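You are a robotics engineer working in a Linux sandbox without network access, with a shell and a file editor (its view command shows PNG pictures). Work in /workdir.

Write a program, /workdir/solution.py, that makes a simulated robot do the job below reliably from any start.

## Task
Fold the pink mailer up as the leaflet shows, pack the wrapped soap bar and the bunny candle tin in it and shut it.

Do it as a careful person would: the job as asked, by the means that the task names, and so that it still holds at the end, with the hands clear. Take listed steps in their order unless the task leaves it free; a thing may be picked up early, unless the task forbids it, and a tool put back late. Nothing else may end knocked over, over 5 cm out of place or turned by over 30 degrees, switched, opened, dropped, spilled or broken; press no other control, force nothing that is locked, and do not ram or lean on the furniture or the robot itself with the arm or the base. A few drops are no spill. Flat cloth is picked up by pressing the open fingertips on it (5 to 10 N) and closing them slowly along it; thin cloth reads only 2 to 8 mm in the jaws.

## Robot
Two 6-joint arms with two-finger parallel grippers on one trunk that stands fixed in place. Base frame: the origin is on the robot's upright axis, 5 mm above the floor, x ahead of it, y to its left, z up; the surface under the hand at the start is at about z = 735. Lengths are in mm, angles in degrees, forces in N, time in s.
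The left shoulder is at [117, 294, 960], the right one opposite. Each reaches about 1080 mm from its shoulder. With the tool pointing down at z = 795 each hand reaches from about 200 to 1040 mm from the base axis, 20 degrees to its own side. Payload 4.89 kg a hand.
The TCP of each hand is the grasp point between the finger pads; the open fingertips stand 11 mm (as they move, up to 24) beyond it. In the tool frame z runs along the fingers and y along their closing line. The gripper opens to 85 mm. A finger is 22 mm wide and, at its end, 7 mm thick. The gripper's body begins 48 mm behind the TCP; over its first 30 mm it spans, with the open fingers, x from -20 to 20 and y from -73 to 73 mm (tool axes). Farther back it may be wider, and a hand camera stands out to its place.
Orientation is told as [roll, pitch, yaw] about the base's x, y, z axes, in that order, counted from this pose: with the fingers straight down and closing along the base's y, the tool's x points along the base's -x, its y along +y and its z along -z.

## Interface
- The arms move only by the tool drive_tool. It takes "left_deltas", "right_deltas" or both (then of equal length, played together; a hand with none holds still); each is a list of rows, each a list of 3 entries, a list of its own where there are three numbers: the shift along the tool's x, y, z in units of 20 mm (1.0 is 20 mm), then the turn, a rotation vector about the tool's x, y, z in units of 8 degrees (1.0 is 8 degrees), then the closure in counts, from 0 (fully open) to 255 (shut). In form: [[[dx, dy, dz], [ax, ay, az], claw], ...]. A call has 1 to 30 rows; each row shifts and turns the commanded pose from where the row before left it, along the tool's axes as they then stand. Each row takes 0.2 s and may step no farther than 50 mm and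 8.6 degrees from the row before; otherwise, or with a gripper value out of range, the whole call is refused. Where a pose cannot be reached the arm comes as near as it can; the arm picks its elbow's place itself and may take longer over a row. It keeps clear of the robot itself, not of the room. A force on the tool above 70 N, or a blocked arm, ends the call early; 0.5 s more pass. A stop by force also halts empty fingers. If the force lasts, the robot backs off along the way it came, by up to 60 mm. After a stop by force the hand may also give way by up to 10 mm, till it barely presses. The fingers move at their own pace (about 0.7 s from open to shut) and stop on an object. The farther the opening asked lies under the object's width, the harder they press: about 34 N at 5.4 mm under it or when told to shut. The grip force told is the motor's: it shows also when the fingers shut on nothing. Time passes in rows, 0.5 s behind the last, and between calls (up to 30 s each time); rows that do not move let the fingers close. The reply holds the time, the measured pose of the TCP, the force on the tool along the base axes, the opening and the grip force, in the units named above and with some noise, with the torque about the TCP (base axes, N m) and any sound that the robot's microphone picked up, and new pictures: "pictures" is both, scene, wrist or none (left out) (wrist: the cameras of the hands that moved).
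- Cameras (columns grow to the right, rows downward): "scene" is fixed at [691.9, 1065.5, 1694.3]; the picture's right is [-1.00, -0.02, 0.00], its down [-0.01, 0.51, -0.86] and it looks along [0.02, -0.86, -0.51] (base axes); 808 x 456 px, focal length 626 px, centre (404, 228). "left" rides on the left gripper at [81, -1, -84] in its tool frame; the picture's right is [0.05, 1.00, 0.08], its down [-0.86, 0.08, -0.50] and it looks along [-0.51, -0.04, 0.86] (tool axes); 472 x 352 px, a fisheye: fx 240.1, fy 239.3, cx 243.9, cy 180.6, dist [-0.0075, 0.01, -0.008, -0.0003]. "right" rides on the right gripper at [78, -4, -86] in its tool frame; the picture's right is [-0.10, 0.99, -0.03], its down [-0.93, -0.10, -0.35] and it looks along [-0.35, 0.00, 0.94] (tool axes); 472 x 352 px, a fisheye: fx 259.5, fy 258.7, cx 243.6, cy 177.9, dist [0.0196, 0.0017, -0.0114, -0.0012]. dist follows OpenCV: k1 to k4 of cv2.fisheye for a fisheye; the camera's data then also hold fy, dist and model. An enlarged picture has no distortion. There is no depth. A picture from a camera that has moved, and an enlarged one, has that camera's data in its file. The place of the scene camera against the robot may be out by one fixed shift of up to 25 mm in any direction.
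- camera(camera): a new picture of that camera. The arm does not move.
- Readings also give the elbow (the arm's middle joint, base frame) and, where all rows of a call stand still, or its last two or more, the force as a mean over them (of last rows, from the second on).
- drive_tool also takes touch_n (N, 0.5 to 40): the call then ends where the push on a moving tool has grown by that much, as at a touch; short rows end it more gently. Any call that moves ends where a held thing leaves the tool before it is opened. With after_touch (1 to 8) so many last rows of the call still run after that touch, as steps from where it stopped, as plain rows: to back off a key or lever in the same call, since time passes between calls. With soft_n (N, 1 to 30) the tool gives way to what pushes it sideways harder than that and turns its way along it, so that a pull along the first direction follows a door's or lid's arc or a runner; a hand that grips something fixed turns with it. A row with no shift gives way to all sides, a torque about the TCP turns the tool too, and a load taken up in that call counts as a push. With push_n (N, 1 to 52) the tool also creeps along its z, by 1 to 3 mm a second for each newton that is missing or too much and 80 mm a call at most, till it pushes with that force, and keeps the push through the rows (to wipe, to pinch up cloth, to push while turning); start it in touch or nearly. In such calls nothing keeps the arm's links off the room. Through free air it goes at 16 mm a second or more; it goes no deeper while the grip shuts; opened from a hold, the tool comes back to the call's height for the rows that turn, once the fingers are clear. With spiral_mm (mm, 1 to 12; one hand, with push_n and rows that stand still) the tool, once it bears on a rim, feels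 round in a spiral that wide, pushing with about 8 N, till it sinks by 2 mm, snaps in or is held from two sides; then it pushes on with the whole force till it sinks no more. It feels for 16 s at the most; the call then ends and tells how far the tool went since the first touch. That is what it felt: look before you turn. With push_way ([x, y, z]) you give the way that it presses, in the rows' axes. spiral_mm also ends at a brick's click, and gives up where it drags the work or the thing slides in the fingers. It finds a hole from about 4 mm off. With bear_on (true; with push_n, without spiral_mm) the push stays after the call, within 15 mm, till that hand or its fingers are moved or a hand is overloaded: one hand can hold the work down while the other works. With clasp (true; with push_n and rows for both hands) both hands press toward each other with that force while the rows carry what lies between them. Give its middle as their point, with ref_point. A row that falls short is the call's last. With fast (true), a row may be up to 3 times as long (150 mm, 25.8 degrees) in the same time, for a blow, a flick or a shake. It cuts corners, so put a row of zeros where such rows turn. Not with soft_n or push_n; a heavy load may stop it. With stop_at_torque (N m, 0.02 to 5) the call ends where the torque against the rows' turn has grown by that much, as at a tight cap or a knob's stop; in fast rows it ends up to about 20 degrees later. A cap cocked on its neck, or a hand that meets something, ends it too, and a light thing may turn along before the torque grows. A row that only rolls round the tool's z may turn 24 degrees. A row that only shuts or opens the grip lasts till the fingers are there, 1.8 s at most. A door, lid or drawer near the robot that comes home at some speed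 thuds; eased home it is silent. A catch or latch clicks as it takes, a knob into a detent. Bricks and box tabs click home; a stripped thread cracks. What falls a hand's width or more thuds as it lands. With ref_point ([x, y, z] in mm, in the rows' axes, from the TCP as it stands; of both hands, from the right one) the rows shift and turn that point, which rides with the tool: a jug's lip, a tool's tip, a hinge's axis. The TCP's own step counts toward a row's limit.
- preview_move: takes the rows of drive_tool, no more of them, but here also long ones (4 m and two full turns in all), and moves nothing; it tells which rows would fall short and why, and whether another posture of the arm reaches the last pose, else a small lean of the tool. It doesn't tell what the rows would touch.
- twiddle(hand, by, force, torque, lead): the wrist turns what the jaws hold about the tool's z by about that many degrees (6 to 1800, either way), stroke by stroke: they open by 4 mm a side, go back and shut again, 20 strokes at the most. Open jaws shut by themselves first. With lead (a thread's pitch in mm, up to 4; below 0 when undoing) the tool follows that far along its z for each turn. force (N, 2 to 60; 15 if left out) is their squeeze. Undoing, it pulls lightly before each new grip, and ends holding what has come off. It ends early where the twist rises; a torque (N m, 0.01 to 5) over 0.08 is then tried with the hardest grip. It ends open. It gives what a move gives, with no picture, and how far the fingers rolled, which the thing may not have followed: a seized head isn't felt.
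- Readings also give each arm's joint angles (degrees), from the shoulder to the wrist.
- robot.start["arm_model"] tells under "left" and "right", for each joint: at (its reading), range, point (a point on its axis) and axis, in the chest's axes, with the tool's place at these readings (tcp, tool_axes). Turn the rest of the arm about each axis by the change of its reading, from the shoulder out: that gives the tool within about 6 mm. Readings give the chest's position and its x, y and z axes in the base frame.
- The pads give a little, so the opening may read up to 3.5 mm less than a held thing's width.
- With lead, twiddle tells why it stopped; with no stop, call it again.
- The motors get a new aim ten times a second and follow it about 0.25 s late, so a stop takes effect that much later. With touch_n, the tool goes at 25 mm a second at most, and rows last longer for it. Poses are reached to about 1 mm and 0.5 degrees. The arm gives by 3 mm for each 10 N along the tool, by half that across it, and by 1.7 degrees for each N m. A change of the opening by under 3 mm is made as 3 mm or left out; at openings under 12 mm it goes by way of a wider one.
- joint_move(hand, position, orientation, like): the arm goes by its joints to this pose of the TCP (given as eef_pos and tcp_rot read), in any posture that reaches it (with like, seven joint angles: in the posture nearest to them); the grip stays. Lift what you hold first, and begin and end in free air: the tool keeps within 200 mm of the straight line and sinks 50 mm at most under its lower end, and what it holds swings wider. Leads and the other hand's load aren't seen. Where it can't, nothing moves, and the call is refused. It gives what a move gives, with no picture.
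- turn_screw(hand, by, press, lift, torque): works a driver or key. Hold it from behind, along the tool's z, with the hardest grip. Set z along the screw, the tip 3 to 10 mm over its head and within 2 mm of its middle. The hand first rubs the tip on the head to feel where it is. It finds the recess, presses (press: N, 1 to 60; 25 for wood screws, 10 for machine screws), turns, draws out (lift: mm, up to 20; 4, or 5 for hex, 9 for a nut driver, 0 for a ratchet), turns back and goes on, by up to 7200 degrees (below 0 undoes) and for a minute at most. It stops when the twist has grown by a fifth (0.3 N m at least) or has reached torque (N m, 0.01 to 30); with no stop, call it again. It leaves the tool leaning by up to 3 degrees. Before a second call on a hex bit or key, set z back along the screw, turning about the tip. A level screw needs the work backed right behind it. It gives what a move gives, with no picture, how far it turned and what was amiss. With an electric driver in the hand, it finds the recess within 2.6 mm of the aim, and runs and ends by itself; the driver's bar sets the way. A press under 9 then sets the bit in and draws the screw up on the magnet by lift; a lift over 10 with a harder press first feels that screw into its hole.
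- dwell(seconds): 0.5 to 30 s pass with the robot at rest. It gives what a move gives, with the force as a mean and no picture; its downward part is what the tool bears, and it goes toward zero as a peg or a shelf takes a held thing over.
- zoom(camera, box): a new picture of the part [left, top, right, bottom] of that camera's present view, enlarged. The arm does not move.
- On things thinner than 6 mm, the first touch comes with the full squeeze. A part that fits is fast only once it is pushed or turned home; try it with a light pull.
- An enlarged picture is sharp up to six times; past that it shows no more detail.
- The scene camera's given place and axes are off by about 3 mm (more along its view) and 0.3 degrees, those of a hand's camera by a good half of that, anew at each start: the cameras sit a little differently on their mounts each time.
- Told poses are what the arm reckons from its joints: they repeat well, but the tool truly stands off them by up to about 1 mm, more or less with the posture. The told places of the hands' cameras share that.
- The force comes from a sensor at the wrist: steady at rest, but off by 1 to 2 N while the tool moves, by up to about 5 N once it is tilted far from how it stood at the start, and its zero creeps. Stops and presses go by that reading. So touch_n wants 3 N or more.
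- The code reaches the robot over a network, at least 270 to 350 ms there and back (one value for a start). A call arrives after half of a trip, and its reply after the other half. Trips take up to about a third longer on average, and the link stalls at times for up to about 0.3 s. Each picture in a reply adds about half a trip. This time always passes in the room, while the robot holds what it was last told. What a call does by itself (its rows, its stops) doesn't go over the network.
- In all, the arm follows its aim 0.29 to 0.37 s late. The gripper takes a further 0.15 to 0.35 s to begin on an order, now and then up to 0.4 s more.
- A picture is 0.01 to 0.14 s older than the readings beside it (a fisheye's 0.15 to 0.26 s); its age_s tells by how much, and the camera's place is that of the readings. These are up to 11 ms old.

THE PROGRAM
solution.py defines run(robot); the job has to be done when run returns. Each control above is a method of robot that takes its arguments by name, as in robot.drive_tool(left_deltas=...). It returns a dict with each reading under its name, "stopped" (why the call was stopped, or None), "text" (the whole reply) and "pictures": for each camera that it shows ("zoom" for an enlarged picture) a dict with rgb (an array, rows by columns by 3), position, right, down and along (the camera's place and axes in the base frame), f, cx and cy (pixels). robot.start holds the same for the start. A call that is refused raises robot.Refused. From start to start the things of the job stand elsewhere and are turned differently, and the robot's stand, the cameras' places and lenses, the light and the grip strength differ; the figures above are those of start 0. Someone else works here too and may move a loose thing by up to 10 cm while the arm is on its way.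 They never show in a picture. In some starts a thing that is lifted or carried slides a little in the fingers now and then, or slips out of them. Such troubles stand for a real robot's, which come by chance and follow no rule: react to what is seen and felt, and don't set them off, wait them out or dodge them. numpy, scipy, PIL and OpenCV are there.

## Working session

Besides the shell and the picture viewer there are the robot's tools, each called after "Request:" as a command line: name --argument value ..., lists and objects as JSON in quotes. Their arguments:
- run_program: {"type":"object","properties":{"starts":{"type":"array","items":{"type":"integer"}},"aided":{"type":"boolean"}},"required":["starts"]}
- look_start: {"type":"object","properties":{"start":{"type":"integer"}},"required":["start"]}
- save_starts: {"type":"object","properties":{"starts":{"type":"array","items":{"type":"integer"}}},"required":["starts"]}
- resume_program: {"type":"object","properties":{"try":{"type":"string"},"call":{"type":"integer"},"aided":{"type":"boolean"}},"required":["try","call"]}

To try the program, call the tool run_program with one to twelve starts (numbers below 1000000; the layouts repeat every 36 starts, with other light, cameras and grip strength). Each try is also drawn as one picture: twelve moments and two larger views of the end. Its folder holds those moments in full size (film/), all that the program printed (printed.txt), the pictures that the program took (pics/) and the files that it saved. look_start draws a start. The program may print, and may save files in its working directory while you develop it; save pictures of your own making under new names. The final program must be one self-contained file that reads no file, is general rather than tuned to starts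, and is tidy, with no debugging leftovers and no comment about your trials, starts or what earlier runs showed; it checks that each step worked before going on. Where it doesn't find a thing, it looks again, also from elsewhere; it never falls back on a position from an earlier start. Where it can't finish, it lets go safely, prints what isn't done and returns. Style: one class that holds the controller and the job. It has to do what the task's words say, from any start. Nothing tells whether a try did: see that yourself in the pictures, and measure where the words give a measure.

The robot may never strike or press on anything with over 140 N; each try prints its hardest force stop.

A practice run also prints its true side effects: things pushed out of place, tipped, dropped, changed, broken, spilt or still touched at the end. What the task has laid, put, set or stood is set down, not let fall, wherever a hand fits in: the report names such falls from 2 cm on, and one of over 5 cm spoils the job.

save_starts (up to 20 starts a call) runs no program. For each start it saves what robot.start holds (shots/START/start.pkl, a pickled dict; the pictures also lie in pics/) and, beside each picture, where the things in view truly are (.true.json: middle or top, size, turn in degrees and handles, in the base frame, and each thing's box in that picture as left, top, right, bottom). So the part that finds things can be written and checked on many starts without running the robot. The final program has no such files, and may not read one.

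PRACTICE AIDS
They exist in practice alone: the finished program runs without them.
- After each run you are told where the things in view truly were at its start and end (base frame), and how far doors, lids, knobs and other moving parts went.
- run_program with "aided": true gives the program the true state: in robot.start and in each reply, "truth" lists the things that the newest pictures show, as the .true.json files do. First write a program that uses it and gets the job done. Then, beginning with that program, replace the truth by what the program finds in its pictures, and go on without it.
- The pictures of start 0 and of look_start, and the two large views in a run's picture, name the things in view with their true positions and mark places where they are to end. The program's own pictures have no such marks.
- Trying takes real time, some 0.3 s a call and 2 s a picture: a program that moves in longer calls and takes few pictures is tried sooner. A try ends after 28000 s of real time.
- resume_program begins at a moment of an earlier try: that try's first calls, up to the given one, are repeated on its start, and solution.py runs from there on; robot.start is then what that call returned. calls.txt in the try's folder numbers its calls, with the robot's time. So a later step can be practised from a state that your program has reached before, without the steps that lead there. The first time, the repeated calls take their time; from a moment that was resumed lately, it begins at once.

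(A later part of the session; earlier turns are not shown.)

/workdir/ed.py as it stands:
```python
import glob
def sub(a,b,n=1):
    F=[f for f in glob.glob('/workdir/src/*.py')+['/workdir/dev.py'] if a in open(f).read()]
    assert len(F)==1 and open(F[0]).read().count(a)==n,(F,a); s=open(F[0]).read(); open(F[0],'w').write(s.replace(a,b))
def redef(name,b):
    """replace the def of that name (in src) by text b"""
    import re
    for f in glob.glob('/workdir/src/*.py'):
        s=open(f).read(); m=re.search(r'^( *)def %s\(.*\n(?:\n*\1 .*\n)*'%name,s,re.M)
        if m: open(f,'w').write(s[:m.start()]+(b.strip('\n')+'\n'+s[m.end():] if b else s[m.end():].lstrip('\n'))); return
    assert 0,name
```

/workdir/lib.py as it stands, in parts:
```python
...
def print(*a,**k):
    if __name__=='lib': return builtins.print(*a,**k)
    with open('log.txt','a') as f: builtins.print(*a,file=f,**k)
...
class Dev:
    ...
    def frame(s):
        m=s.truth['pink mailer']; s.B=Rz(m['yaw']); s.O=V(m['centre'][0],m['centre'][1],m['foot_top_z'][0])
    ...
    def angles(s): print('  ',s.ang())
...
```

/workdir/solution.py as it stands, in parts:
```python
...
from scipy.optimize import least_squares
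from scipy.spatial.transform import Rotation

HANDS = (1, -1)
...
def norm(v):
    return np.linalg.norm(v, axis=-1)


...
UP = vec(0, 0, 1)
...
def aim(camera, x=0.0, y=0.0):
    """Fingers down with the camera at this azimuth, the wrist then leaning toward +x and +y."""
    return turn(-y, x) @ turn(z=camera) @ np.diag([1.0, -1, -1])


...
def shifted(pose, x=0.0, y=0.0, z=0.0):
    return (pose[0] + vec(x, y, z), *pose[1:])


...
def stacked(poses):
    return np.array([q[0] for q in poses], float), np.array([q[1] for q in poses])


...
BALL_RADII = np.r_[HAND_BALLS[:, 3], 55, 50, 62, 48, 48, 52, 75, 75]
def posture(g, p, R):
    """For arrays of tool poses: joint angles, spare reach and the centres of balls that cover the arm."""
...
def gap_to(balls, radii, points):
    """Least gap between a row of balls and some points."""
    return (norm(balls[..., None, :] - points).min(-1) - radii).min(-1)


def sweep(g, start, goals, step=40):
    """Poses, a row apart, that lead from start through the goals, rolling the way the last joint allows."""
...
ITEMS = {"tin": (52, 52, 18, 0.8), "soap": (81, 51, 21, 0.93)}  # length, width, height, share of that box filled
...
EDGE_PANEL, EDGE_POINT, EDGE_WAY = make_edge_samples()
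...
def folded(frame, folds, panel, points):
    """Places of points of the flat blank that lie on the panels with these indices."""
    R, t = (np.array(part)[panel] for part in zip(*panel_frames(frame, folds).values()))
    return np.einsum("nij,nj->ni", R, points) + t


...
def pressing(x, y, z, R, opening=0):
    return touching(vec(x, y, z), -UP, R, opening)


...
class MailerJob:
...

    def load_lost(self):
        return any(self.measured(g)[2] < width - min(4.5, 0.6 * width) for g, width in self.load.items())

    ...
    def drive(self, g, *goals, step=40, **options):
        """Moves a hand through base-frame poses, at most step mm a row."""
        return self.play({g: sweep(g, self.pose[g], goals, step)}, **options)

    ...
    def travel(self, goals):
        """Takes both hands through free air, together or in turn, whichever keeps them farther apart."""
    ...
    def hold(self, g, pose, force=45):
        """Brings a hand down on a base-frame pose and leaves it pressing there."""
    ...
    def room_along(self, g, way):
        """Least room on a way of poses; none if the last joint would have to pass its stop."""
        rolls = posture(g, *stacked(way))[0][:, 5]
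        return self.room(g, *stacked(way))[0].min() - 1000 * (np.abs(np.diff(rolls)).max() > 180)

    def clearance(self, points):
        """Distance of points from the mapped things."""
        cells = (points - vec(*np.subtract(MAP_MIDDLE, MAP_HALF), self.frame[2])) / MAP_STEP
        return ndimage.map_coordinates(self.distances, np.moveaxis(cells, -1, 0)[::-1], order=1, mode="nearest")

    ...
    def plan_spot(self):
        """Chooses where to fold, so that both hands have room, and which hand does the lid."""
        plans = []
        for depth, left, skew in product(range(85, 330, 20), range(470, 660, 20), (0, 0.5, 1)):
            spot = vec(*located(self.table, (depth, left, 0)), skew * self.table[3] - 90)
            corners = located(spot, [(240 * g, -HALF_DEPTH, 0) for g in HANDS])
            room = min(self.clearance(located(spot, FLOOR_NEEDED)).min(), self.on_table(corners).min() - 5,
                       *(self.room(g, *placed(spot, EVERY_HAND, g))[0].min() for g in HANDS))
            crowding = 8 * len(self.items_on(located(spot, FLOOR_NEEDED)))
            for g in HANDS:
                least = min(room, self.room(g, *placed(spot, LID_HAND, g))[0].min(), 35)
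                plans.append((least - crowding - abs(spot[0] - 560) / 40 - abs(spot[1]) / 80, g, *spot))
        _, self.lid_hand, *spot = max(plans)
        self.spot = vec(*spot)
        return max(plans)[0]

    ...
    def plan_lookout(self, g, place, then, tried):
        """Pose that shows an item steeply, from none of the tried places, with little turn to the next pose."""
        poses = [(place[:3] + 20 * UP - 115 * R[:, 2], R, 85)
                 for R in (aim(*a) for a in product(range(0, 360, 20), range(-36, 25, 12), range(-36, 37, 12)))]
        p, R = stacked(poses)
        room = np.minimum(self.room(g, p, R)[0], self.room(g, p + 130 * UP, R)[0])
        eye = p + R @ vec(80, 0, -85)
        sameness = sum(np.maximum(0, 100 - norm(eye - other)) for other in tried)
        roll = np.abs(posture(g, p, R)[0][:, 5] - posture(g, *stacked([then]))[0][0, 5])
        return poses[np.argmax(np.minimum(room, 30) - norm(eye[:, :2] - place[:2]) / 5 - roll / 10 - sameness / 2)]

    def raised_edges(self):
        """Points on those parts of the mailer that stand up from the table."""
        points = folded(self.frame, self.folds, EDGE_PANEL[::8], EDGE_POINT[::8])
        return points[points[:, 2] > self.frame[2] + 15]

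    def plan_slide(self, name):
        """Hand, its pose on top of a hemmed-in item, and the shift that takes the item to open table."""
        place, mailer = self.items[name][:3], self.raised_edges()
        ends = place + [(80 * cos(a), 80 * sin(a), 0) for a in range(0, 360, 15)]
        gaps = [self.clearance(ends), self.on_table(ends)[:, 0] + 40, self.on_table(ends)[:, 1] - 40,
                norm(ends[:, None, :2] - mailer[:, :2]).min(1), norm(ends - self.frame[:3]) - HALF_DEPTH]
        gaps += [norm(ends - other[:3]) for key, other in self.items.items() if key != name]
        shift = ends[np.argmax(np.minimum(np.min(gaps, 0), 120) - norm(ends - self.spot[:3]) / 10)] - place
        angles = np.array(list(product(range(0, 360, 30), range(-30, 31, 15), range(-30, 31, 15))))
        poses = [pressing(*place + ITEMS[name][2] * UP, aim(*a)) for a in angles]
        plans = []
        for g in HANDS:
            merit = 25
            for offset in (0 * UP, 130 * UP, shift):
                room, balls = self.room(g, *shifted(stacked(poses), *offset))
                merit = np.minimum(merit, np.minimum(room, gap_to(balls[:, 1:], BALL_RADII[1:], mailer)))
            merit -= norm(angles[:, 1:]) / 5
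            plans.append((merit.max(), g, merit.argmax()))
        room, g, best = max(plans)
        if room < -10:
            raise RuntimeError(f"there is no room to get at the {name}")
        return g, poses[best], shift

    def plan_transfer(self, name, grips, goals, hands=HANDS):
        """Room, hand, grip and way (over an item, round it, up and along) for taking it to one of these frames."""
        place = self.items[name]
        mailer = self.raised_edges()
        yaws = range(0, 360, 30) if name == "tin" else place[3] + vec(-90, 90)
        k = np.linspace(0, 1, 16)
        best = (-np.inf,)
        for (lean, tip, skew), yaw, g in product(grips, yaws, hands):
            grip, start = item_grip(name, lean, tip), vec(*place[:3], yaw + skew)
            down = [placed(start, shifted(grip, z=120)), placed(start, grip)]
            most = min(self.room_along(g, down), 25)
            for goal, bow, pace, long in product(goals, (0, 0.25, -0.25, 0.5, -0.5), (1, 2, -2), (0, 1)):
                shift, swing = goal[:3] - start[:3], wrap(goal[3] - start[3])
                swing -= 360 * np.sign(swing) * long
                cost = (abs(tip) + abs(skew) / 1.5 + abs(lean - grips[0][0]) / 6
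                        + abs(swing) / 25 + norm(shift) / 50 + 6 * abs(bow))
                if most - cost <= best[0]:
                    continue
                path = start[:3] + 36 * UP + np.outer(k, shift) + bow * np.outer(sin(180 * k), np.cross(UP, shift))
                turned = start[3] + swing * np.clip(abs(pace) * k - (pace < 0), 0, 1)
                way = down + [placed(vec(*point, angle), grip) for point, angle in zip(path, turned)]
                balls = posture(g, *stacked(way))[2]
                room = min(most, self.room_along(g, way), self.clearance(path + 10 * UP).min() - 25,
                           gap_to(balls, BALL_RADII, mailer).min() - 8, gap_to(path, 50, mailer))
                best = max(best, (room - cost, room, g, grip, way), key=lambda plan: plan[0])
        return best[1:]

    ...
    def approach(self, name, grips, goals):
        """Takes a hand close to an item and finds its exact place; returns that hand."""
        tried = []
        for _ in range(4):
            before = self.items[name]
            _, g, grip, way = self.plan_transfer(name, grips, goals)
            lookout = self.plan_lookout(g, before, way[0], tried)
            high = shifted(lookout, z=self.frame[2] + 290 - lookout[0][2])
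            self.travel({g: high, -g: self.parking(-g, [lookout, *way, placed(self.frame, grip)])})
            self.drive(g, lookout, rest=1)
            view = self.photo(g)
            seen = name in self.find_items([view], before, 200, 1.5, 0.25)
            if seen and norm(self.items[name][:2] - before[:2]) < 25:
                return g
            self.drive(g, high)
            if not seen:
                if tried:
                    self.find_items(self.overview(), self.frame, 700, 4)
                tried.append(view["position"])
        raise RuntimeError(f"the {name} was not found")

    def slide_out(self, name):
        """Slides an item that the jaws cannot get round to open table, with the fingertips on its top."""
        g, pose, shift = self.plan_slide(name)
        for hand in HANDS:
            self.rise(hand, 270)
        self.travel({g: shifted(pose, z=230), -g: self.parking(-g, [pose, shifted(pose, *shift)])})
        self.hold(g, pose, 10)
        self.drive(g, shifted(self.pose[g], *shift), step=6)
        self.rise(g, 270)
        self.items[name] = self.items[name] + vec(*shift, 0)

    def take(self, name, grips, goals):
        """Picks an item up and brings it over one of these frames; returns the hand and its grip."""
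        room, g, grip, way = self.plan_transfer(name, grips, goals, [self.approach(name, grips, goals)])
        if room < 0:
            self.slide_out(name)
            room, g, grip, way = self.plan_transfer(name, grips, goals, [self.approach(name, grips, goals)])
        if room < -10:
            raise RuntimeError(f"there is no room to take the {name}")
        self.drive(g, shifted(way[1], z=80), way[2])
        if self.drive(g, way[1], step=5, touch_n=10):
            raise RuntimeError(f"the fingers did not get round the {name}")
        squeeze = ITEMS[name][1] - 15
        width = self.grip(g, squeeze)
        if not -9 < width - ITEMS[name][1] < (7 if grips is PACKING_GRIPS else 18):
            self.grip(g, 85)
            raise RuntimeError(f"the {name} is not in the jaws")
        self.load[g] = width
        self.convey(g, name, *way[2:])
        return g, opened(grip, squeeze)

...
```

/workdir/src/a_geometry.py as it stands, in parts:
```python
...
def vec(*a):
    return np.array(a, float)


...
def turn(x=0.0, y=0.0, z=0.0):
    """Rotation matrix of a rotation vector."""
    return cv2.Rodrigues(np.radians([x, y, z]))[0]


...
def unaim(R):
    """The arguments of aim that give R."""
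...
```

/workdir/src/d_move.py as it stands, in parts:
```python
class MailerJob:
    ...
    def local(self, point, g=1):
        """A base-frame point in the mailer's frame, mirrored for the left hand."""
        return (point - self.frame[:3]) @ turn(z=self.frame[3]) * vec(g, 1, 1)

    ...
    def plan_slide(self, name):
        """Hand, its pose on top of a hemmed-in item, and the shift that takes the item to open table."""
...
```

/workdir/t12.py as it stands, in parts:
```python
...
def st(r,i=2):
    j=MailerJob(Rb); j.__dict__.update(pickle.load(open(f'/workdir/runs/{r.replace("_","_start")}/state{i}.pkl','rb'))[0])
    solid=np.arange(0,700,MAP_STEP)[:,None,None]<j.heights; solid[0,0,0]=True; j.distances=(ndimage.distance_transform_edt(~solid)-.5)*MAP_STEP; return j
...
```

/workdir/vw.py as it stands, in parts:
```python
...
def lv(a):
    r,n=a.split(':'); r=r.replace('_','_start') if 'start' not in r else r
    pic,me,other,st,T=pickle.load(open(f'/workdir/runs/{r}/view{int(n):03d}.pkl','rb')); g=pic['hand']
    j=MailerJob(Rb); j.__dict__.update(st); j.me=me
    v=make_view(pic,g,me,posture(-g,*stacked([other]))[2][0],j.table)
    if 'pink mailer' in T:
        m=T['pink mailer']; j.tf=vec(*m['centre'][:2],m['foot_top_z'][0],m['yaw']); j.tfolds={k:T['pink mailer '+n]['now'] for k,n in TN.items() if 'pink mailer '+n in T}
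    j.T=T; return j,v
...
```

```bash
cd /workdir && grep -E 'W@|P@|==|FAIL|plan|!|ROOM|GAP|slide|hold| l=' runs/049_start27/log.txt | sed 's/  */ /g; s/\[ /[/g' | cut -c1-150 | head -64
```

```text
== 10 pack the soap #0 call 197 t0 cpu1 [549.7 -67.6 737.3 -90.8]
 plan soap [820.5 -505.6 737.2 128.7] room25 g1 [128.7 -12.5 15.6] [190. -7. 63.8]
#198 approach:1349 r e[-2 2 -1] F[1 1 0] o85 l e[0 1 0] F[1 0 1] o85 B@[-255.4 204. 9.7] y-79.2 t0 P@[-0.6 -1.7 1.7] y-0.2 t0 bw=89 fw=91 lbe=89 lfe=9
 plan soap [823.4 -506.8 737.3 128.7] room25 g1 [128.7 -12.5 15.6] [190. -7. 63.8]
#204 convey:1396 r e[0 -1 0] F[0 0 -1] o54 rbe=89 rfe=90 riw=87 row=90 rwt=92 W@[189.4 -0.1 45.7] y89.8 t0 
 ! 205 stopped in row 8 (right hand): the force on the tool changed by as muc
#205 lower:713 r e[0 0 0] F[0 -1 0] o54 W@[189.4 0.9 9.7] y89.8 t0 
#209 hold:698 r e[-1 0 0] F[1 -1 0] o0 
#210 hold:699 r e[0 0 0] F[0 -1 0] o0 
#211 hold:701 r e[0 0 2] F[0 -2 5] o0 
#212 hold:706 r e[0 1 4] F[0 -3 11] o0 
#213 pack:1631 r e[3 1 5] F[7 -1 10] o0 P@[-4.6 0.3 1.7] y-0.2 t0 W@[131.4 1.1 9.7] y66.8 t0 
 plan soap [548. -192.6 737.3 -0.8] room-22 g1 [179.2 -26. 0.3] [215. -19. 64.]
 plan soap [548. -192.6 737.3 -0.8] room-21 g1 [179.2 -20. 0.3] [215. -17. 63.8]
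 plan soap [548. -192.6 737.3 -0.8] room-22 g1 [179.2 -26. 0.3] [215. -19. 64.]
#217 approach:1350 r e[-1 0 2] F[0 0 6] o85 P@[-6. 25.3 41.7] y-5.2 t49 lwt=95 l=85 riw=85 rlw=-22 rwt=95 
 plan soap [548.9 -199.6 737.3 155.8] room-21 g1 [155.8 -20.1 9. ] [215. -17.7 63.9]
#219 rise:674 r e[0 0 0] F[1 1 -1] o85 P@[-7.7 6.2 1.7] y-5.2 t0 llw=-8 lwt=93 l=46 rlw=-8 rwt=93 
#220 slide_out:1367 r e[0 0 1] F[0 0 0] o0 l e[0 0 0] F[1 -1 1] o85 
#221 hold:698 r e[0 -1 1] F[0 0 0] o0 
#222 hold:699 r e[0 -1 0] F[0 0 0] o0 P@[-11.8 13.2 1.7] y0.8 t0 rlw=-5 
#223 hold:701 r e[0 -1 1] F[0 0 2] o0 
#224 hold:706 r e[0 -1 5] F[1 -1 10] o0 
#225 slide_out:1369 r e[-1 -1 0] F[0 -1 0] o0 
 plan soap [508.9 -268.9 737.3 155.8] room25 g1 [155.8 -23.7 10.7] [215. -19. 64.]
 plan soap [548.4 -199.3 737.3 156. ] room-21 g1 [156. -20.1 8.9] [215. -17.7 63.9]
 plan soap [548.4 -199.3 737.3 156. ] room-21 g1 [156. -20.1 8.9] [215. -17.7 63.9]
 plan soap [548.7 -199.1 737.3 156.3] room-21 g1 [156.3 -20.1 8.8] [215. -17.7 63.9]
FAIL 10 RuntimeError('there is no room to take the soap')
 fit#242 n2 q0.88 ld:47 | P@[-0.6 -0.4 1.7] y0.2 t0 lfe=90 liw=86 llw=-8 low=90 lwt=93 l=47 rfe=90 riw=86 rlw=-5 row=90 rwt=93 tf=36
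== 10 pack the soap #1 call 242 t651 cpu16 [564.4 -56.6 737.3 -89.2]
 fit#246 n2 q0.73 ld:42 | P@[-1.1 1.5 1.7] y0.1 t0 bw=90 fw=91 lbe=90 lfe=90 liw=86 llw=-8 low=90 lwt=93 l=47 rlw=-5 rwt=93 tf=36
 plan soap [548.7 -199.1 737.3 156.3] room-21 g1 [156.3 -20.1 8.8] [215. -17.7 63.9]
 plan soap [548.7 -199.1 737.3 156.3] room-8 g1 [154.4 -22.7 -1.6] [218.7 -17. 66.4]
 plan soap [548.7 -199.1 737.3 156.3] room-8 g1 [154.4 -22.7 -1.6] [218.7 -17. 66.4]
 plan soap [549. -199. 737.3 156. ] room-9 g1 [154.1 -22.7 -1.5] [218.7 -17. 66.4]
#251 slide_out:1367 r e[-1 0 0] F[1 0 0] o0 l e[1 0 0] F[1 -1 2] o0 
#252 hold:698 r e[0 -1 1] F[1 -1 1] o0 
#253 hold:699 r e[-1 -1 1] F[0 0 0] o0 W@[167.7 -80. 9.7] y63.1 t0 
#254 hold:701 r e[0 -1 0] F[1 -1 0] o0 
#255 hold:706 r e[0 -1 0] F[0 -1 0] o0 
#256 hold:706 r e[0 -1 0] F[1 0 0] o0 
#257 hold:706 r e[0 -1 1] F[0 -1 0] o0 
FAIL 10 RuntimeError('the holding hand found nothing to press on')
 fit#263 n2 q0.86 ld:47 | P@[-0.5 -0.3 1.7] y0.2 t0 lfe=90 liw=86 llw=-8 low=90 lwt=93 l=47 rfe=90 riw=86 rlw=-5 row=90 rwt=93 tf=36
== 10 pack the soap #2 call 263 t717 cpu39 [564.3 -56.5 737.3 -89.2]
 fit#267 n2 q0.78 ld:47 | P@[-0.4 -0.6 1.7] y0.1 t0 bw=90 fw=91 lbe=90 lfe=90 liw=86 llw=-8 low=90 lwt=93 l=47 rlw=-5 rwt=93 tf=36
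 plan soap [549. -199. 737.3 156. ] room-21 g1 [156. -20.1 8.9] [215. -17.7 63.9]
 plan soap [549. -199. 737.3 156. ] room-20 g1 [156. -18.3 8.1] [215. -17. 63.8]
 plan soap [549. -199. 737.3 156. ] room-21 g1 [156. -20.1 8.9] [215. -17.7 63.9]
 plan soap [485.7 -225.7 737.3 154. ] room18 g1 [154. -23.4 11.4] [215. -19. 64.]
 plan soap [485.7 -225.7 737.3 154. ] room18 g1 [154. -23.4 11.4] [215. -19. 64.]
 plan soap [484.8 -226.1 737.3 151.9] room18 g1 [151.9 -22.9 12.2] [215. -19. 64.]
 plan soap [485.1 -225.8 737.3 154.1] room19 g1 [154.1 -23.4 11.3] [215. -19. 64.]
#292 convey:1396 r e[1 0 -1] F[0 -1 -1] o54 W@[215.5 -10.1 45.7] y90.1 t0 
#293 convey:1396 r e[1 1 0] F[1 0 -1] o54 P@[-123.3 67.4 1.7] y-22.9 t0 W@[-33.4 2. 88.7] y90.1 t14 
 ! 294 stopped in row 5 (right hand): the force on the tool changed by as muc
#294 lower:713 r e[0 0 0] F[0 0 0] o54 P@[-126.2 74.5 1.7] y-23.9 t0 l=49 W@[-33.4 2. 74.7] y90.1 t14 
#295 convey:1396 r e[0 -1 0] F[0 0 -1] o54 W@[214.4 -11.1 46.7] y90.1 t0 
FAIL 10 RuntimeError("the soap did not go down to the mailer's floor")
END t797 P@[-126.2 74.5 1.7] y-23.9 t0 fw=91 lfe=90 llw=-8 lwt=93 l=48 rbe=90 rfe=90 riw=86 rlw=-7 row=90 rwt=93 tf=37
```

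```bash
cd /workdir && export OMP_NUM_THREADS=1 OPENBLAS_NUM_THREADS=1; tail -11 solution.py > hack1.py; cat > e1.py <<'EOF'
from ed import *
redef('raised_edges','')
sub('''    def clearance(self, points):''','''    def room_beside(self, g, p, R):
        """Room to spare in each of these poses and on the way down to them, also against the mailer."""
        rooms = []
        for height in (0, 65, 130):
            room, balls = self.room(g, p + height * UP, R)
            rooms += [room, gap_to(balls[:, 1:], BALL_RADII[1:] + 6, self.raised_edges())]
        return np.min(rooms, 0)

    def raised_edges(self):
        """Points on those parts of the mailer that stand up from the table."""
        points = folded(self.frame, self.folds, EDGE_PANEL[::8], EDGE_POINT[::8])
        return points[points[:, 2] > self.frame[2] + 15]

    def clearance(self, points):''')
sub('''        room = np.minimum(self.room(g, p, R)[0], self.room(g, p + 130 * UP, R)[0])
        eye''','''        eye''')
sub('''        return poses[np.argmax(np.minimum(room, 30) - norm(eye[:, :2] - place[:2]) / 5 - roll / 10 - sameness / 2)]''',
'''        merit = np.interp(self.room_beside(g, p, R), (-200, 5, 30), (-1000, 5, 30))
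        return poses[np.argmax(merit - norm(eye[:, :2] - place[:2]) / 5 - roll / 10 - sameness / 2)]''')
sub('''        plans = []
        for g in HANDS:
            merit = 25
            for offset in (0 * UP, 130 * UP, shift):
                room, balls = self.room(g, *shifted(stacked(poses), *offset))
                merit = np.minimum(merit, np.minimum(room, gap_to(balls[:, 1:], BALL_RADII[1:], mailer)))
            merit -= norm(angles[:, 1:]) / 5
            plans.append((merit.max(), g, merit.argmax()))
''','''        p, R = stacked(poses)
        plans = []
        for g in HANDS:
            room = np.minimum(self.room_beside(g, p, R), self.room_beside(g, p + shift, R))
            merit = np.minimum(room, 25) - norm(angles[:, 1:]) / 5
            plans.append((merit.max(), g, merit.argmax()))
''')
sub('''        self.hold(g, pose, 10)
''','''        self.drive(g, shifted(pose, z=40))
        self.hold(g, pose, 10)
''')
sub('if room < 0:\n            self.slide_out','if room < -5:\n            self.slide_out')
sub('''    return (norm(balls[..., None, :] - points).min(-1) - radii).min(-1)''','''    return (KDTree(points).query(balls)[0] - radii).min(-1)''')
sub('from scipy.spatial.transform','from scipy.spatial import KDTree\nfrom scipy.spatial.transform')
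EOF
python3 e1.py; RETRY=2 ./mk 13 047_start27 10; cat hack1.py >> solution.py; head -2 hack1.py
```

```text
resume 047_start27 call 197
_pack=Dev.pack
def pack(s,name):
```

Request:
resume_program --try "047_start27" --call 197 --aided true

```text
start 27: the program ran to its end; ended at 773 s after 95 calls; force stops 0; side effects: none; picture: runs/050_start27/film.png
truly, at the start (base frame, mm): pink mailer middle [702.0, -160.0, 739.0], turned -44.0 degrees; wrapped soap bar middle [824.0, -506.0, 747.0], turned -52.0 degrees; pink mailer inside top [705.0, -157.0, 740.0], turned -44.0 degrees; bunny candle tin middle [757.0, 185.0, 747.0], turned -170.0 degrees; pink mailer left lid wing middle [740.0, 31.0, 739.0], turned to 0.0 degrees (shut 90.0, open 0.0); pink mailer right front ear middle [727.0, -297.0, 739.0], turned to -0.0 degrees (shut 90.0, open 0.0); pink mailer left back ear middle [677.0, -23.0, 739.0], turned to 0.0 degrees (shut 90.0, open 0.0); pink mailer left inner wall middle [562.0, -26.0, 739.0], turned to -0.0 degrees (shut 90.0, open 0.0); pink mailer left wall top middle [587.0, -49.0, 739.0], turned to -0.0 degrees (shut 90.0, open 0.0); pink mailer left outer wall middle [612.0, -73.0, 739.0], turned to -0.0 degrees (shut 90.0, open 0.0); pink mailer front wall middle [645.0, -220.0, 739.0], turned to 0.0 degrees (shut 90.0, open 0.0); pink mailer lid middle [816.0, -41.0, 739.0], turned to -0.0 degrees (shut 90.0, open 0.0); pink mailer right wall top middle [817.0, -271.0, 739.0], turned to -0.0 degrees (shut 90.0, open 0.0); pink mailer right inner wall middle [842.0, -294.0, 739.0], turned to -0.0 degrees (shut 90.0, open 0.0); pink mailer right outer wall middle [792.0, -246.0, 739.0], turned to -0.0 degrees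 (shut 90.0, open 0.0); pink mailer back wall middle [760.0, -100.0, 739.0], turned to -0.0 degrees (shut 90.0, open 0.0)
truly, at the end (base frame, mm): pink mailer middle [582.0, -42.0, 790.0], turned -99.0 degrees; wrapped soap bar middle [536.0, 7.0, 747.0], turned 167.0 degrees; pink mailer inside top [584.0, -42.0, 786.0], turned -99.0 degrees; bunny candle tin middle [757.0, 185.0, 747.0], turned -170.0 degrees; pink mailer front wall middle [613.0, -47.0, 841.0], turned to 90.6 degrees (shut 90.0, open 0.0); pink mailer left outer wall middle [629.0, 45.0, 790.0], turned to 89.6 degrees (shut 90.0, open 0.0); pink mailer left wall top middle [659.0, 37.0, 790.0], turned to 93.4 degrees (shut 90.0, open 0.0); pink mailer right inner wall middle [600.0, -132.0, 790.0], turned to 87.0 degrees (shut 90.0, open 0.0); pink mailer right outer wall middle [598.0, -139.0, 790.0], turned to 89.6 degrees (shut 90.0, open 0.0); pink mailer right wall top middle [630.0, -141.0, 790.0], turned to 92.4 degrees (shut 90.0, open 0.0); pink mailer back wall middle [614.0, -47.0, 739.0], turned to 90.3 degrees (shut 90.0, open 0.0); pink mailer lid middle [694.0, -61.0, 739.0], turned to -0.0 degrees (shut 90.0, open 0.0); pink mailer left lid wing middle [711.0, 43.0, 739.0], turned to 0.0 degrees (shut 90.0, open 0.0); pink mailer right lid wing middle [676.0, -164.0, 739.0], turned to 0.4 degrees (shut 90.0, open 0.0); pink mailer tuck flap middle [765.0, -73.0, 756.0], turned to 34.9 degrees (shut 90.0, open 0.0); striped carousel roof middle [811.0, 316.0, 760.0], turned -102.0 degrees
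truly, parts that move: pink mailer left lid wing turns from 90 (shut) to 0 (open) degrees: 0 at the start, 0 to 0.1 on the way, 0 at the end; pink mailer right front ear turns from 90 (shut) to 0 (open) degrees: -0 at the start, -0 to -0 on the way, -0 at the end; pink mailer left back ear turns from 90 (shut) to 0 (open) degrees: 0 at the start, 0 to 89.5 on the way, 89.5 at the end; pink mailer left inner wall turns from 90 (shut) to 0 (open) degrees: -0 at the start, -0 to 85.9 on the way, 85.9 at the end; pink mailer left wall top turns from 90 (shut) to 0 (open) degrees: -0 at the start, -0 to 93.5 on the way, 93.4 at the end; pink mailer left outer wall turns from 90 (shut) to 0 (open) degrees: -0 at the start, -0 to 89.6 on the way, 89.6 at the end; pink mailer front wall turns from 90 (shut) to 0 (open) degrees: 0 at the start, 0 to 90.7 on the way, 90.6 at the end; pink mailer lid turns from 90 (shut) to 0 (open) degrees: -0 at the start, -0.1 to 1.7 on the way, -0 at the end
Could not pack the soap: there is no room to take the soap.
Could not pack the soap: the fingers did not get round the soap.
```

```bash
cd /workdir && grep -E 'W@|B@|P@|==|FAIL|plan|!!|ROOM|GAP|slide| l=' runs/050_start27/log.txt | sed 's/  */ /g; s/\[ /[/g' | cut -c1-110 | head -64
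```

```text
== 10 pack the soap #0 call 197 t0 cpu1 [549.7 -67.6 737.3 -90.8]
 plan soap [820.5 -505.6 737.2 128.7] room25 g1 [128.7 -12.5 15.6] [190. -7. 63.8]
#198 approach:1356 r e[-2 2 -2] F[0 1 0] o85 l e[0 0 0] F[1 0 1] o85 B@[-255.4 204. 9.7] y-79.2 t0 P@[-0.6 -1.
 plan soap [823.6 -506.7 737.3 128.2] room25 g1 [128.2 -12.4 15.7] [190. -7. 63.8]
#204 convey:1404 r e[0 -1 2] F[0 0 -1] o54 row=90 W@[189.4 0.9 47.7] y89.8 t0 
#205 lower:714 r e[0 0 0] F[0 -1 0] o54 W@[189.4 0.9 9.7] y89.8 t0 
#213 pack:1639 r e[2 0 4] F[6 -1 10] o0 P@[-5.6 0.3 1.7] y-0.2 t0 W@[130.4 2.1 9.7] y67.8 t0 
 plan soap [548. -192.6 737.3 -0.8] room-22 g1 [179.2 -26. 0.3] [215. -19. 64.]
 plan soap [548. -192.6 737.3 -0.8] room-21 g1 [179.2 -20. 0.3] [215. -17. 63.8]
 plan soap [548. -192.6 737.3 -0.8] room-22 g1 [179.2 -26. 0.3] [215. -19. 64.]
 plan soap [550.1 -198.7 737.3 156.8] room-21 g1 [156.8 -20.2 8.7] [215. -17.7 63.9]
#220 slide_out:1374 r e[0 0 0] F[1 0 0] o0 l e[0 0 0] F[1 0 1] o85 
#221 slide_out:1375 r e[0 -1 0] F[0 -1 0] o0 lbe=89 
#225 slide_out:1377 r e[0 0 1] F[1 -1 0] o0 
 plan soap [510.1 -268. 737.3 156.8] room25 g1 [156.8 -23.9 10.2] [215. -19. 64.]
 plan soap [549.6 -199. 737.3 156.8] room-21 g1 [156.8 -20.2 8.7] [215. -17.7 63.9]
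 plan soap [549.9 -198.3 737.3 156.8] room-21 g1 [156.8 -20.2 8.7] [215. -17.7 63.9]
FAIL 10 RuntimeError('there is no room to take the soap')
 fit#238 n2 q0.94 ld:-0 | P@[-0.2 -1.1 1.7] y-0.6 t0 bw=89 fw=91 liw=86 low=90 lwt=94 riw=87 row=90 rwt=92 tf=
== 10 pack the soap #1 call 238 t633 cpu7 [551.1 -62.2 737.3 -91.4]
 fit#242 n2 q0.97 ld:-0 | P@[-0.3 -1. 1.7] y-0.5 t0 bw=89 fw=91 liw=86 low=90 lwt=94 riw=87 row=90 rwt=92 tf=3
 plan soap [549.9 -198.3 737.3 156.8] room-20 g1 [156.8 -20.2 8.7] [215. -17.7 63.9]
 plan soap [549.9 -198.3 737.3 156.8] room-4 g1 [156.8 -4.3 -10.1] [218.9 -10. 63.8]
 plan soap [549.9 -198.3 737.3 156.8] room-4 g1 [156.8 -4.3 -10.1] [218.9 -10. 63.8]
 plan soap [550. -198.2 737.3 156.8] room-4 g1 [156.8 -4.3 -10.1] [218.9 -10. 63.8]
#246 take:1389 r e[1 0 1] F[0 0 0] o85 P@[-34.7 -25.9 1.7] y-11.5 t0 l=2 rlw=2 
#248 grip:666 r e[2 1 1] F[1 -2 4] o56 W@[137.7 1.5 9.7] y68.5 t0 
#249 convey:1404 r e[2 1 1] F[0 0 -2] o56 W@[217. -10.5 45.7] y90.5 t0 
#250 lower:714 r e[0 0 0] F[1 0 -1] o55 W@[217. -10.5 9.7] y90.5 t0 
 plan soap [536. -278.7 737.3 178.6] room25 g1 [178.6 -26. 0.6] [215. -19. 64.]
 plan soap [534.7 -279.3 737.3 178.4] room25 g1 [178.4 -26. 0.7] [215. -19. 64.]
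#256 take:1389 r e[0 0 0] F[0 0 0] o85 W@[200.8 -4.9 9.7] y90.5 t0 
#257 take:1390 r e[0 0 0] F[1 0 2] o85 W@[152.3 13.9 9.7] y90.5 t0 
FAIL 10 RuntimeError('the fingers did not get round the soap')
 fit#262 n2 q0.97 ld:3 | P@[-0.7 -1.3 1.7] y-0.3 t0 bw=91 fw=91 liw=86 low=90 lwt=93 l=2 riw=87 row=90 rwt=92 
== 10 pack the soap #2 call 262 t698 cpu19 [527.1 -28. 737.3 -102.7]
 fit#266 n2 q0.94 ld:3 | P@[-0.9 -0.8 1.7] y0.0 t0 bw=91 fw=91 liw=86 low=90 lwt=93 l=2 riw=87 row=90 rwt=92 t
 plan soap [534.7 -279.3 737.3 178.4] room25 g1 [178.4 -26. 0.7] [215. -19. 64.]
 plan soap [534.7 -279.3 737.3 178.4] room25 g1 [178.4 -26. 0.7] [215. -19. 64.]
 plan soap [534.7 -279.3 737.3 178.4] room25 g1 [178.4 -26. 0.7] [215. -19. 64.]
 plan soap [561.2 -215.3 737.3 0. ] room8 g1 [-0. 22. -0.] [215. -17.7 63.9]
 plan soap [562.2 -215.1 737.3 180. ] room8 g1 [-0. 22. -0.] [215. -17.7 63.9]
#279 take:1389 r e[0 0 0] F[1 1 0] o85 P@[1.2 7.9 24.7] y3.0 t28 rlw=-1 
#280 take:1390 r e[0 0 -1] F[1 1 0] o85 P@[-0.5 64. 67.7] y2.0 t96 
#281 grip:666 r e[0 0 0] F[0 0 1] o54 P@[1.1 57.1 52.7] y4.0 t90 l=-0 
#283 convey:1404 r e[0 0 1] F[0 0 -1] o54 W@[214.8 -10.4 46.7] y-91.0 t1 
#284 convey:1404 r e[0 0 0] F[0 0 0] o54 W@[-34.3 1.7 88.7] y-91.0 t14 
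#285 lower:714 r e[0 0 0] F[0 0 -2] o54 W@[-34.3 1.7 16.7] y-91.0 t14 
#286 grip:666 r e[0 0 0] F[0 0 0] o63 W@[-36.3 1.3 9.7] y-90.0 t0 
 fit#292 n2 q0.14 ld:-7 | P@[1.3 42.5 52.7] y2.7 t90 bw=90 fw=91 liw=86 low=90 lwt=93 riw=87 row=90 rwt=92 tf=
 fit#292 n2 q0.10 ld:-4 | P@[44.2 27.2 52.7] y57.8 t90 bw=90 fw=91 liw=86 low=90 lwt=93 riw=87 row=90 rwt=92 t
FAIL 10 RuntimeError('the mailer is not where it was')
END t772 P@[1.1 57.1 52.7] y4.0 t90 bw=90 fw=91 liw=86 low=90 lwt=93 riw=87 row=90 rwt=92 tf=35
```

```bash
cd /workdir && export OMP_NUM_THREADS=1 OPENBLAS_NUM_THREADS=1; grep -E '^#22[0-6]' runs/050_start27/log.txt | sed 's/  */ /g'; cat > t13.py <<'EOF'
exec(open('/workdir/t12.py').read().split("if __name__=='__main__':\n    j")[0])
j,v=lv('050_27:218'); k=st('047_27',10); j.distances=k.distances
j.items['soap']=vec(550.1,-198.7,737.3,156.8)
g,pose,shift=j.plan_slide('soap'); print(g,j.local(pose[0]),unaim(turn(z=-j.frame[3])@pose[1]),shift@turn(z=j.frame[3]), j.local(j.items['soap'][:3]))
print(j.T['wrapped soap bar'])
EOF
python3 t13.py
```

```text
#220 slide_out:1374 r e[0 0 0] F[1 0 0] o0 l e[0 0 0] F[1 0 1] o85 
#221 slide_out:1375 r e[ 0 -1 0] F[ 0 -1 0] o0 lbe=89 
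#222 hold:700 r e[-1 0 0] F[0 0 0] o0 
#223 hold:702 r e[ 0 -1 1] F[ 0 -1 3] o0 
#224 hold:707 r e[0 0 4] F[-3 -1 11] o0 
#225 slide_out:1377 r e[0 0 1] F[ 1 -1 0] o0 
#226 rise:675 r e[0 1 1] F[ 0 -1 0] o0 
1 [138.4   5.8  46.8] [-89.2  30.2 -14.6] [ 69.8 -39.1   0. ] [131.1   2.2   0. ]
{'name': 'wrapped soap bar', 'centre': [550.0, -198.0, 747.0], 'size': [86.0, 54.0, 20.0], 'yaw': -23.0, 'tilt': 0, 'foot_top_z': [737.0, 757.0]}
```

```bash
cd /workdir && export OMP_NUM_THREADS=1 OPENBLAS_NUM_THREADS=1; cat > e1.py <<'EOF'
from ed import *
sub('''        angles = np.array(list(product(range(0, 360, 30), range(-30, 31, 15), range(-30, 31, 15))))
        poses = [pressing(*place + ITEMS[name][2] * UP, aim(*a)) for a in angles]
''','''        angles = np.array(list(product(range(0, 360, 15), (-35, -25, -15, 15, 25, 35))))
        poses = [pressing(*place + ITEMS[name][2] * UP, turn(z=camera) @ aim(0, lean)) for camera, lean in angles]
''')
sub('norm(angles[:, 1:]) / 5','np.abs(angles[:, 1]) / 5')
sub('''        self.drive(g, shifted(way[1], z=80), way[2])
''','''        over = shifted(way[1], z=80)
        balls = posture(g, *stacked(sweep(g, self.pose[g], [over])))[2]
        if gap_to(balls, BALL_RADII, self.raised_edges()).min() < 20:
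            self.drive(g, self.aloft(self.pose[g]), self.aloft(over))
        self.drive(g, over, way[2])
''')
sub('''            high = shifted(lookout, z=self.frame[2] + 290 - lookout[0][2])
            self.travel({g: high, -g''','''            self.travel({g: self.aloft(lookout), -g''')
sub('''            self.drive(g, high)
''','''            self.drive(g, self.aloft(lookout))
''')
sub('''    def load_lost(self):''','''    def aloft(self, pose):
        """The pose straight above, at a height that clears the open lid."""
        return shifted(pose, z=self.frame[2] + 290 - pose[0][2])

    def load_lost(self):''')
sub('self.travel({g: shifted(pose, z=230), -g','self.travel({g: self.aloft(pose), -g')
sub('''            most = min(self.room_along(g, down), 25)
''','''            most = min(self.room_beside(g, *stacked(down[1:]), mailer)[0], 25)
''')
sub('def room_beside(self, g, p, R):','def room_beside(self, g, p, R, mailer):')
sub('also against the mailer."""','also against these points of the mailer."""')
sub('for height in (0, 65, 130):','for height in (0, 40, 80, 120):')
sub('BALL_RADII[1:] + 6, self.raised_edges())]','BALL_RADII[1:] + 8, mailer)]')
sub('self.room_beside(g, p, R), (-200','self.room_beside(g, p, R, self.raised_edges()), (-200')
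sub('self.room_beside(g, p, R), self.room_beside(g, p + shift, R))','self.room_beside(g, p, R, mailer), self.room_beside(g, p + shift, R, mailer))')
EOF
python3 e1.py; RETRY=2 ./mk 13 047_start27 10; cat hack1.py >> solution.py
```

```text
resume 047_start27 call 197
```

Request:
resume_program --try "047_start27" --call 197 --aided true

```text
start 27: the program ran to its end; ended at 912 s after 152 calls; force stops 0; side effects: none; picture: runs/051_start27/film.png
truly, at the start (base frame, mm): pink mailer middle [702.0, -160.0, 739.0], turned -44.0 degrees; wrapped soap bar middle [824.0, -506.0, 747.0], turned -52.0 degrees; pink mailer inside top [705.0, -157.0, 740.0], turned -44.0 degrees; bunny candle tin middle [757.0, 185.0, 747.0], turned -170.0 degrees; pink mailer left lid wing middle [740.0, 31.0, 739.0], turned to 0.0 degrees (shut 90.0, open 0.0); pink mailer right front ear middle [727.0, -297.0, 739.0], turned to -0.0 degrees (shut 90.0, open 0.0); pink mailer left back ear middle [677.0, -23.0, 739.0], turned to 0.0 degrees (shut 90.0, open 0.0); pink mailer left inner wall middle [562.0, -26.0, 739.0], turned to -0.0 degrees (shut 90.0, open 0.0); pink mailer left wall top middle [587.0, -49.0, 739.0], turned to -0.0 degrees (shut 90.0, open 0.0); pink mailer left outer wall middle [612.0, -73.0, 739.0], turned to -0.0 degrees (shut 90.0, open 0.0); pink mailer front wall middle [645.0, -220.0, 739.0], turned to 0.0 degrees (shut 90.0, open 0.0); pink mailer lid middle [816.0, -41.0, 739.0], turned to -0.0 degrees (shut 90.0, open 0.0); pink mailer right wall top middle [817.0, -271.0, 739.0], turned to -0.0 degrees (shut 90.0, open 0.0); pink mailer right inner wall middle [842.0, -294.0, 739.0], turned to -0.0 degrees (shut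 90.0, open 0.0); pink mailer right outer wall middle [792.0, -246.0, 739.0], turned to -0.0 degrees (shut 90.0, open 0.0); pink mailer back wall middle [760.0, -100.0, 739.0], turned to -0.0 degrees (shut 90.0, open 0.0)
truly, at the end (base frame, mm): pink mailer middle [548.0, -67.0, 739.0], turned -91.0 degrees; wrapped soap bar middle [551.0, -31.0, 750.0], turned -1.0 degrees; pink mailer inside top [552.0, -67.0, 740.0], turned -91.0 degrees; bunny candle tin middle [551.0, -102.0, 750.0], turned 159.0 degrees; pink mailer tuck flap middle [586.0, -67.0, 924.0], turned to 35.6 degrees (shut 90.0, open 0.0); pink mailer lid middle [601.0, -68.0, 852.0], turned to -0.1 degrees (shut 90.0, open 0.0); pink mailer left lid wing middle [603.0, 37.0, 852.0], turned to 0.1 degrees (shut 90.0, open 0.0); pink mailer left wall top middle [550.0, 23.0, 802.0], turned to 93.5 degrees (shut 90.0, open 0.0); pink mailer right lid wing middle [600.0, -173.0, 852.0], turned to 0.1 degrees (shut 90.0, open 0.0); pink mailer left inner wall middle [550.0, 19.0, 771.0], turned to 85.9 degrees (shut 90.0, open 0.0); pink mailer right wall top middle [547.0, -157.0, 802.0], turned to 92.4 degrees (shut 90.0, open 0.0); pink mailer front wall middle [497.0, -66.0, 770.0], turned to 90.7 degrees (shut 90.0, open 0.0); pink mailer left outer wall middle [550.0, 27.0, 771.0], turned to 89.6 degrees (shut 90.0, open 0.0); pink mailer back wall middle [600.0, -68.0, 770.0], turned to 89.4 degrees (shut 90.0, open 0.0); pink mailer right inner wall middle [547.0, -153.0, 771.0], turned to 86.9 degrees (shut 90.0, open 0.0); pink mailer right outer wall middle [547.0, -160.0, 771.0], turned to 89.6 degrees (shut 90.0, open 0.0)
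truly, parts that move: pink mailer left lid wing turns from 90 (shut) to 0 (open) degrees: 0 at the start, 0 to 0.1 on the way, 0.1 at the end; pink mailer right front ear turns from 90 (shut) to 0 (open) degrees: -0 at the start, -0 to 89.5 on the way, 89.5 at the end; pink mailer left back ear turns from 90 (shut) to 0 (open) degrees: 0 at the start, 0 to 89.4 on the way, 89.4 at the end; pink mailer left inner wall turns from 90 (shut) to 0 (open) degrees: -0 at the start, -0 to 85.9 on the way, 85.9 at the end; pink mailer left wall top turns from 90 (shut) to 0 (open) degrees: -0 at the start, -0 to 93.5 on the way, 93.5 at the end; pink mailer left outer wall turns from 90 (shut) to 0 (open) degrees: -0 at the start, -0 to 89.6 on the way, 89.6 at the end; pink mailer front wall turns from 90 (shut) to 0 (open) degrees: 0 at the start, 0 to 90.7 on the way, 90.7 at the end; pink mailer lid turns from 90 (shut) to 0 (open) degrees: -0 at the start, -0.1 to -0 on the way, -0.1 at the end
Could not pack the soap: there is no room to take the soap.
Could not pack the soap: the holding hand found nothing to press on.
The mailer is packed and shut.
```

```bash
cd /workdir && grep -E 'W@|B@|P@|==|FAIL|!!|ROOM|GAP|slide| l=' runs/051_start27/log.txt | sed 's/  */ /g; s/\[ /[/g' | cut -c1-110 | head -64
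```

```text
== 10 pack the soap #0 call 197 t0 cpu1 [549.7 -67.6 737.3 -90.8]
#198 approach:1359 r e[-1 2 -1] F[0 1 0] o85 l e[1 0 0] F[1 0 1] o85 B@[-255.4 204. 9.7] y-79.2 t0 P@[-0.6 -1.
#204 convey:1411 r e[0 -2 2] F[0 0 -1] o54 row=90 W@[189.4 -0.1 47.7] y89.8 t0 
#205 lower:718 r e[0 0 0] F[0 -1 0] o54 W@[189.4 -0.1 9.7] y89.8 t0 
#213 pack:1646 r e[2 0 4] F[4 -1 10] o0 W@[126.4 2. 9.7] y87.8 t0 
#220 slide_out:1377 r e[1 1 -1] F[0 -1 0] o0 l e[0 0 0] F[0 0 1] o85 
#221 slide_out:1378 r e[0 0 0] F[1 -1 0] o0 lbe=89 
#224 slide_out:1380 r e[1 0 0] F[0 -1 0] o0 
FAIL 10 RuntimeError('there is no room to take the soap')
 fit#237 n2 q0.94 ld:-0 | P@[-0.5 -1.8 1.7] y-0.2 t0 bw=89 fw=91 liw=86 low=90 lwt=94 riw=87 row=90 rwt=92 tf=
== 10 pack the soap #1 call 237 t627 cpu2 [549.8 -67.5 737.3 -90.8]
 fit#241 n2 q0.97 ld:-0 | P@[-0.7 -1.5 1.7] y-0.3 t0 bw=89 fw=91 liw=86 low=90 lwt=94 riw=87 row=90 rwt=92 tf=
#246 slide_out:1377 r e[1 -1 0] F[1 -1 0] o0 l e[1 0 0] F[1 -1 1] o0 
#247 slide_out:1378 r e[1 0 0] F[1 0 0] o0 
#248 hold:704 r e[1 0 0] F[0 -1 0] o0 W@[155. -61.5 9.7] y85.7 t0 
FAIL 10 RuntimeError('the holding hand found nothing to press on')
 fit#258 n2 q0.96 ld:-1 | P@[-0.7 -1.6 1.7] y-0.2 t0 bw=89 fw=91 liw=86 low=90 lwt=94 riw=87 row=90 rwt=92 tf=
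== 10 pack the soap #2 call 258 t670 cpu3 [549.6 -67.7 737.3 -90.8]
 fit#262 n2 q0.99 ld:-0 | P@[-0.8 -1.7 1.7] y-0.3 t0 bw=89 fw=91 liw=86 low=90 lwt=94 riw=87 row=90 rwt=92 tf=
#273 convey:1411 r e[1 0 0] F[0 0 -1] o54 W@[215.3 -10. 45.7] y89.7 t0 
#274 lower:718 r e[0 0 0] F[1 -1 0] o54 W@[216.3 -9.9 9.7] y89.7 t0 
#283 convey:1411 r e[0 0 0] F[0 0 -2] o54 W@[214.3 -10. 45.7] y89.7 t0 
#284 convey:1411 r e[0 -1 -1] F[0 -1 -1] o54 W@[-34.9 0.9 87.7] y88.7 t14 
#285 lower:718 r e[0 0 0] F[0 0 -1] o54 W@[-33.9 1.9 18.7] y88.7 t14 
#286 grip:670 r e[0 0 0] F[0 -1 0] o63 W@[-34.9 0.9 12.7] y90.7 t0 
 fit#292 n2 q0.99 ld:-0 | P@[-0.8 -1.6 1.7] y-0.3 t0 bw=89 fw=91 liw=86 low=90 lwt=94 riw=87 row=90 rwt=92 tf=
== 11 make room for the tin #0 call 292 t753 cpu5 [549.6 -67.8 737.3 -90.7]
== 12 pack the tin #0 call 292 t753 cpu5 [549.6 -67.8 737.3 -90.7]
#298 approach:1360 l e[0 1 -1] F[0 0 0] o85 GAP2
#300 approach:1365 l e[0 0 -1] F[0 0 0] o85 GAP2
#313 convey:1411 l e[-1 0 1] F[0 0 0] o48 B@[-190.8 -0.1 45.7] y-109.3 t0 
#314 lower:718 l e[0 0 0] F[0 0 2] o48 B@[-190.8 0.9 9.7] y-109.3 t0 
#321 pack:1646 l e[-2 1 4] F[-3 -1 11] o0 B@[-123.8 0.8 9.7] y-109.3 t0 
#328 slide_out:1377 r e[0 0 0] F[0 1 0] o0 l e[0 0 0] F[1 -1 2] o0 
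#329 slide_out:1378 r e[-1 1 0] F[0 1 0] o0 rfe=90 
#332 slide_out:1380 r e[-2 1 4] F[4 2 10] o0 B@[-193.3 -39.1 9.7] y-109.3 t0 
#340 convey:1411 r e[0 -2 -1] F[1 0 0] o48 B@[-215.7 -10.4 44.7] y-110.3 t0 
#341 convey:1411 r e[1 -1 -1] F[0 0 0] o48 B@[35.2 2.8 87.7] y-109.3 t14 
#342 lower:718 r e[0 0 0] F[1 1 1] o48 B@[34.2 2.8 18.7] y-109.3 t14 
#343 grip:670 r e[0 0 0] F[0 0 0] o57 B@[34.2 1.8 12.7] y-110.3 t0 W@[-36.8 0.9 12.7] y89.7 t0 
 fit#349 n2 q0.98 ld:-0 | P@[-0.4 -1.7 1.7] y-0.2 t0 bw=89 fw=91 liw=86 low=90 lwt=94 riw=87 row=90 rwt=92 tf=
END t911 P@[-0.4 -1.7 1.7] y-0.2 t0 bw=89 fw=91 liw=86 low=90 lwt=94 riw=87 row=90 rwt=92 tf=36
```

```bash
cd /workdir && export OMP_NUM_THREADS=1 OPENBLAS_NUM_THREADS=1; grep -E '^#22[0-5]|^#21[0-3]|! 22[0-5]' runs/051_start27/log.txt | sed 's/  */ /g'; sed -n '/== 12/,/#313/p' runs/051_start27/log.txt | sed 's/  */ /g' | cut -c1-110;  sed -i 's/050_27:218/051_27:218/; s/vec(550.1,-198.7,737.3,156.8)/vec(550,-194,737.3,177)/' t13.py; python3 t13.py | head -1
```

```text
#210 hold:704 r e[0 0 0] F[ 1 -1 0] o0 
#211 hold:706 r e[0 0 2] F[ 0 -1 4] o0 
#212 hold:711 r e[0 0 5] F[ 0 -3 11] o0 
#213 pack:1646 r e[2 0 4] F[ 4 -1 10] o0 W@[126.4 2. 9.7] y87.8 t0 
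#220 slide_out:1377 r e[ 1 1 -1] F[ 0 -1 0] o0 l e[0 0 0] F[0 0 1] o85 
#221 slide_out:1378 r e[0 0 0] F[ 1 -1 0] o0 lbe=89 
#222 hold:704 r e[1 0 0] F[ 0 -1 0] o0 
#223 hold:706 r e[0 0 2] F[ 0 -1 6] o0 
#224 slide_out:1380 r e[1 0 0] F[ 0 -1 0] o0 
#225 rise:679 r e[ 1 -1 0] F[ 0 -1 0] o0 
== 12 pack the tin #0 call 292 t753 cpu5 [549.6 -67.8 737.3 -90.7]
 plan tin [ 683.9 -264.8 737.3 90. ] room-6 g-1 [60. 19. 32.9] [-190. -12.6 60.5]
#293 approach:1359 r e[0 1 0] F[1 0 0] o85 l e[0 0 0] F[1 0 0] o85 
#294 approach:1360 l e[0 0 0] F[1 0 1] o85 
#296 approach:1365 l e[0 0 0] F[1 0 0] o85 
 plan tin [ 683.9 -264.8 737.3 90. ] room-6 g-1 [60. 19. 32.9] [-190. -12.6 60.5]
#297 approach:1359 r e[-1 0 0] F[1 0 0] o85 l e[0 1 0] F[0 0 0] o85 
#298 approach:1360 l e[ 0 1 -1] F[0 0 0] o85 GAP2
#300 approach:1365 l e[ 0 0 -1] F[0 0 0] o85 GAP2
#301 overview:1014 r e[-1 0 -1] F[1 1 0] o85 l e[0 0 0] F[ 1 -1 2] o85 
#304 overview:1014 r e[-1 0 -1] F[1 0 0] o85 l e[ 0 -1 1] F[0 0 0] o85 
 plan tin [759.6 184.2 737.3 0. ] room25 g-1 [-150. -17.3 -10. ] [-190. -7. 60.6]
#307 approach:1359 r e[-1 0 0] F[1 0 0] o85 l e[-1 0 -2] F[ 1 -1 1] o85 
#308 approach:1360 l e[0 0 0] F[ 1 -1 2] o85 
 plan tin [756.9 185.2 737.3 90. ] room25 g-1 [-150. -17.3 -10. ] [-190. -7. 60.6]
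#310 take:1396 l e[0 0 0] F[0 0 2] o85 
#311 take:1397 l e[0 0 1] F[ 0 -1 2] o85 
#312 grip:670 l e[0 0 1] F[0 0 3] o48 
#313 convey:1411 l e[-1 0 1] F[0 0 0] o48 B@[-190.8 -0.1 45.7] y-109.3 t0 
1 [130.5  -0.3  46.9] [150.8  30.5 -17.1] [ 69.8 -39.1   0. ] [126.4   2.    0. ]
```

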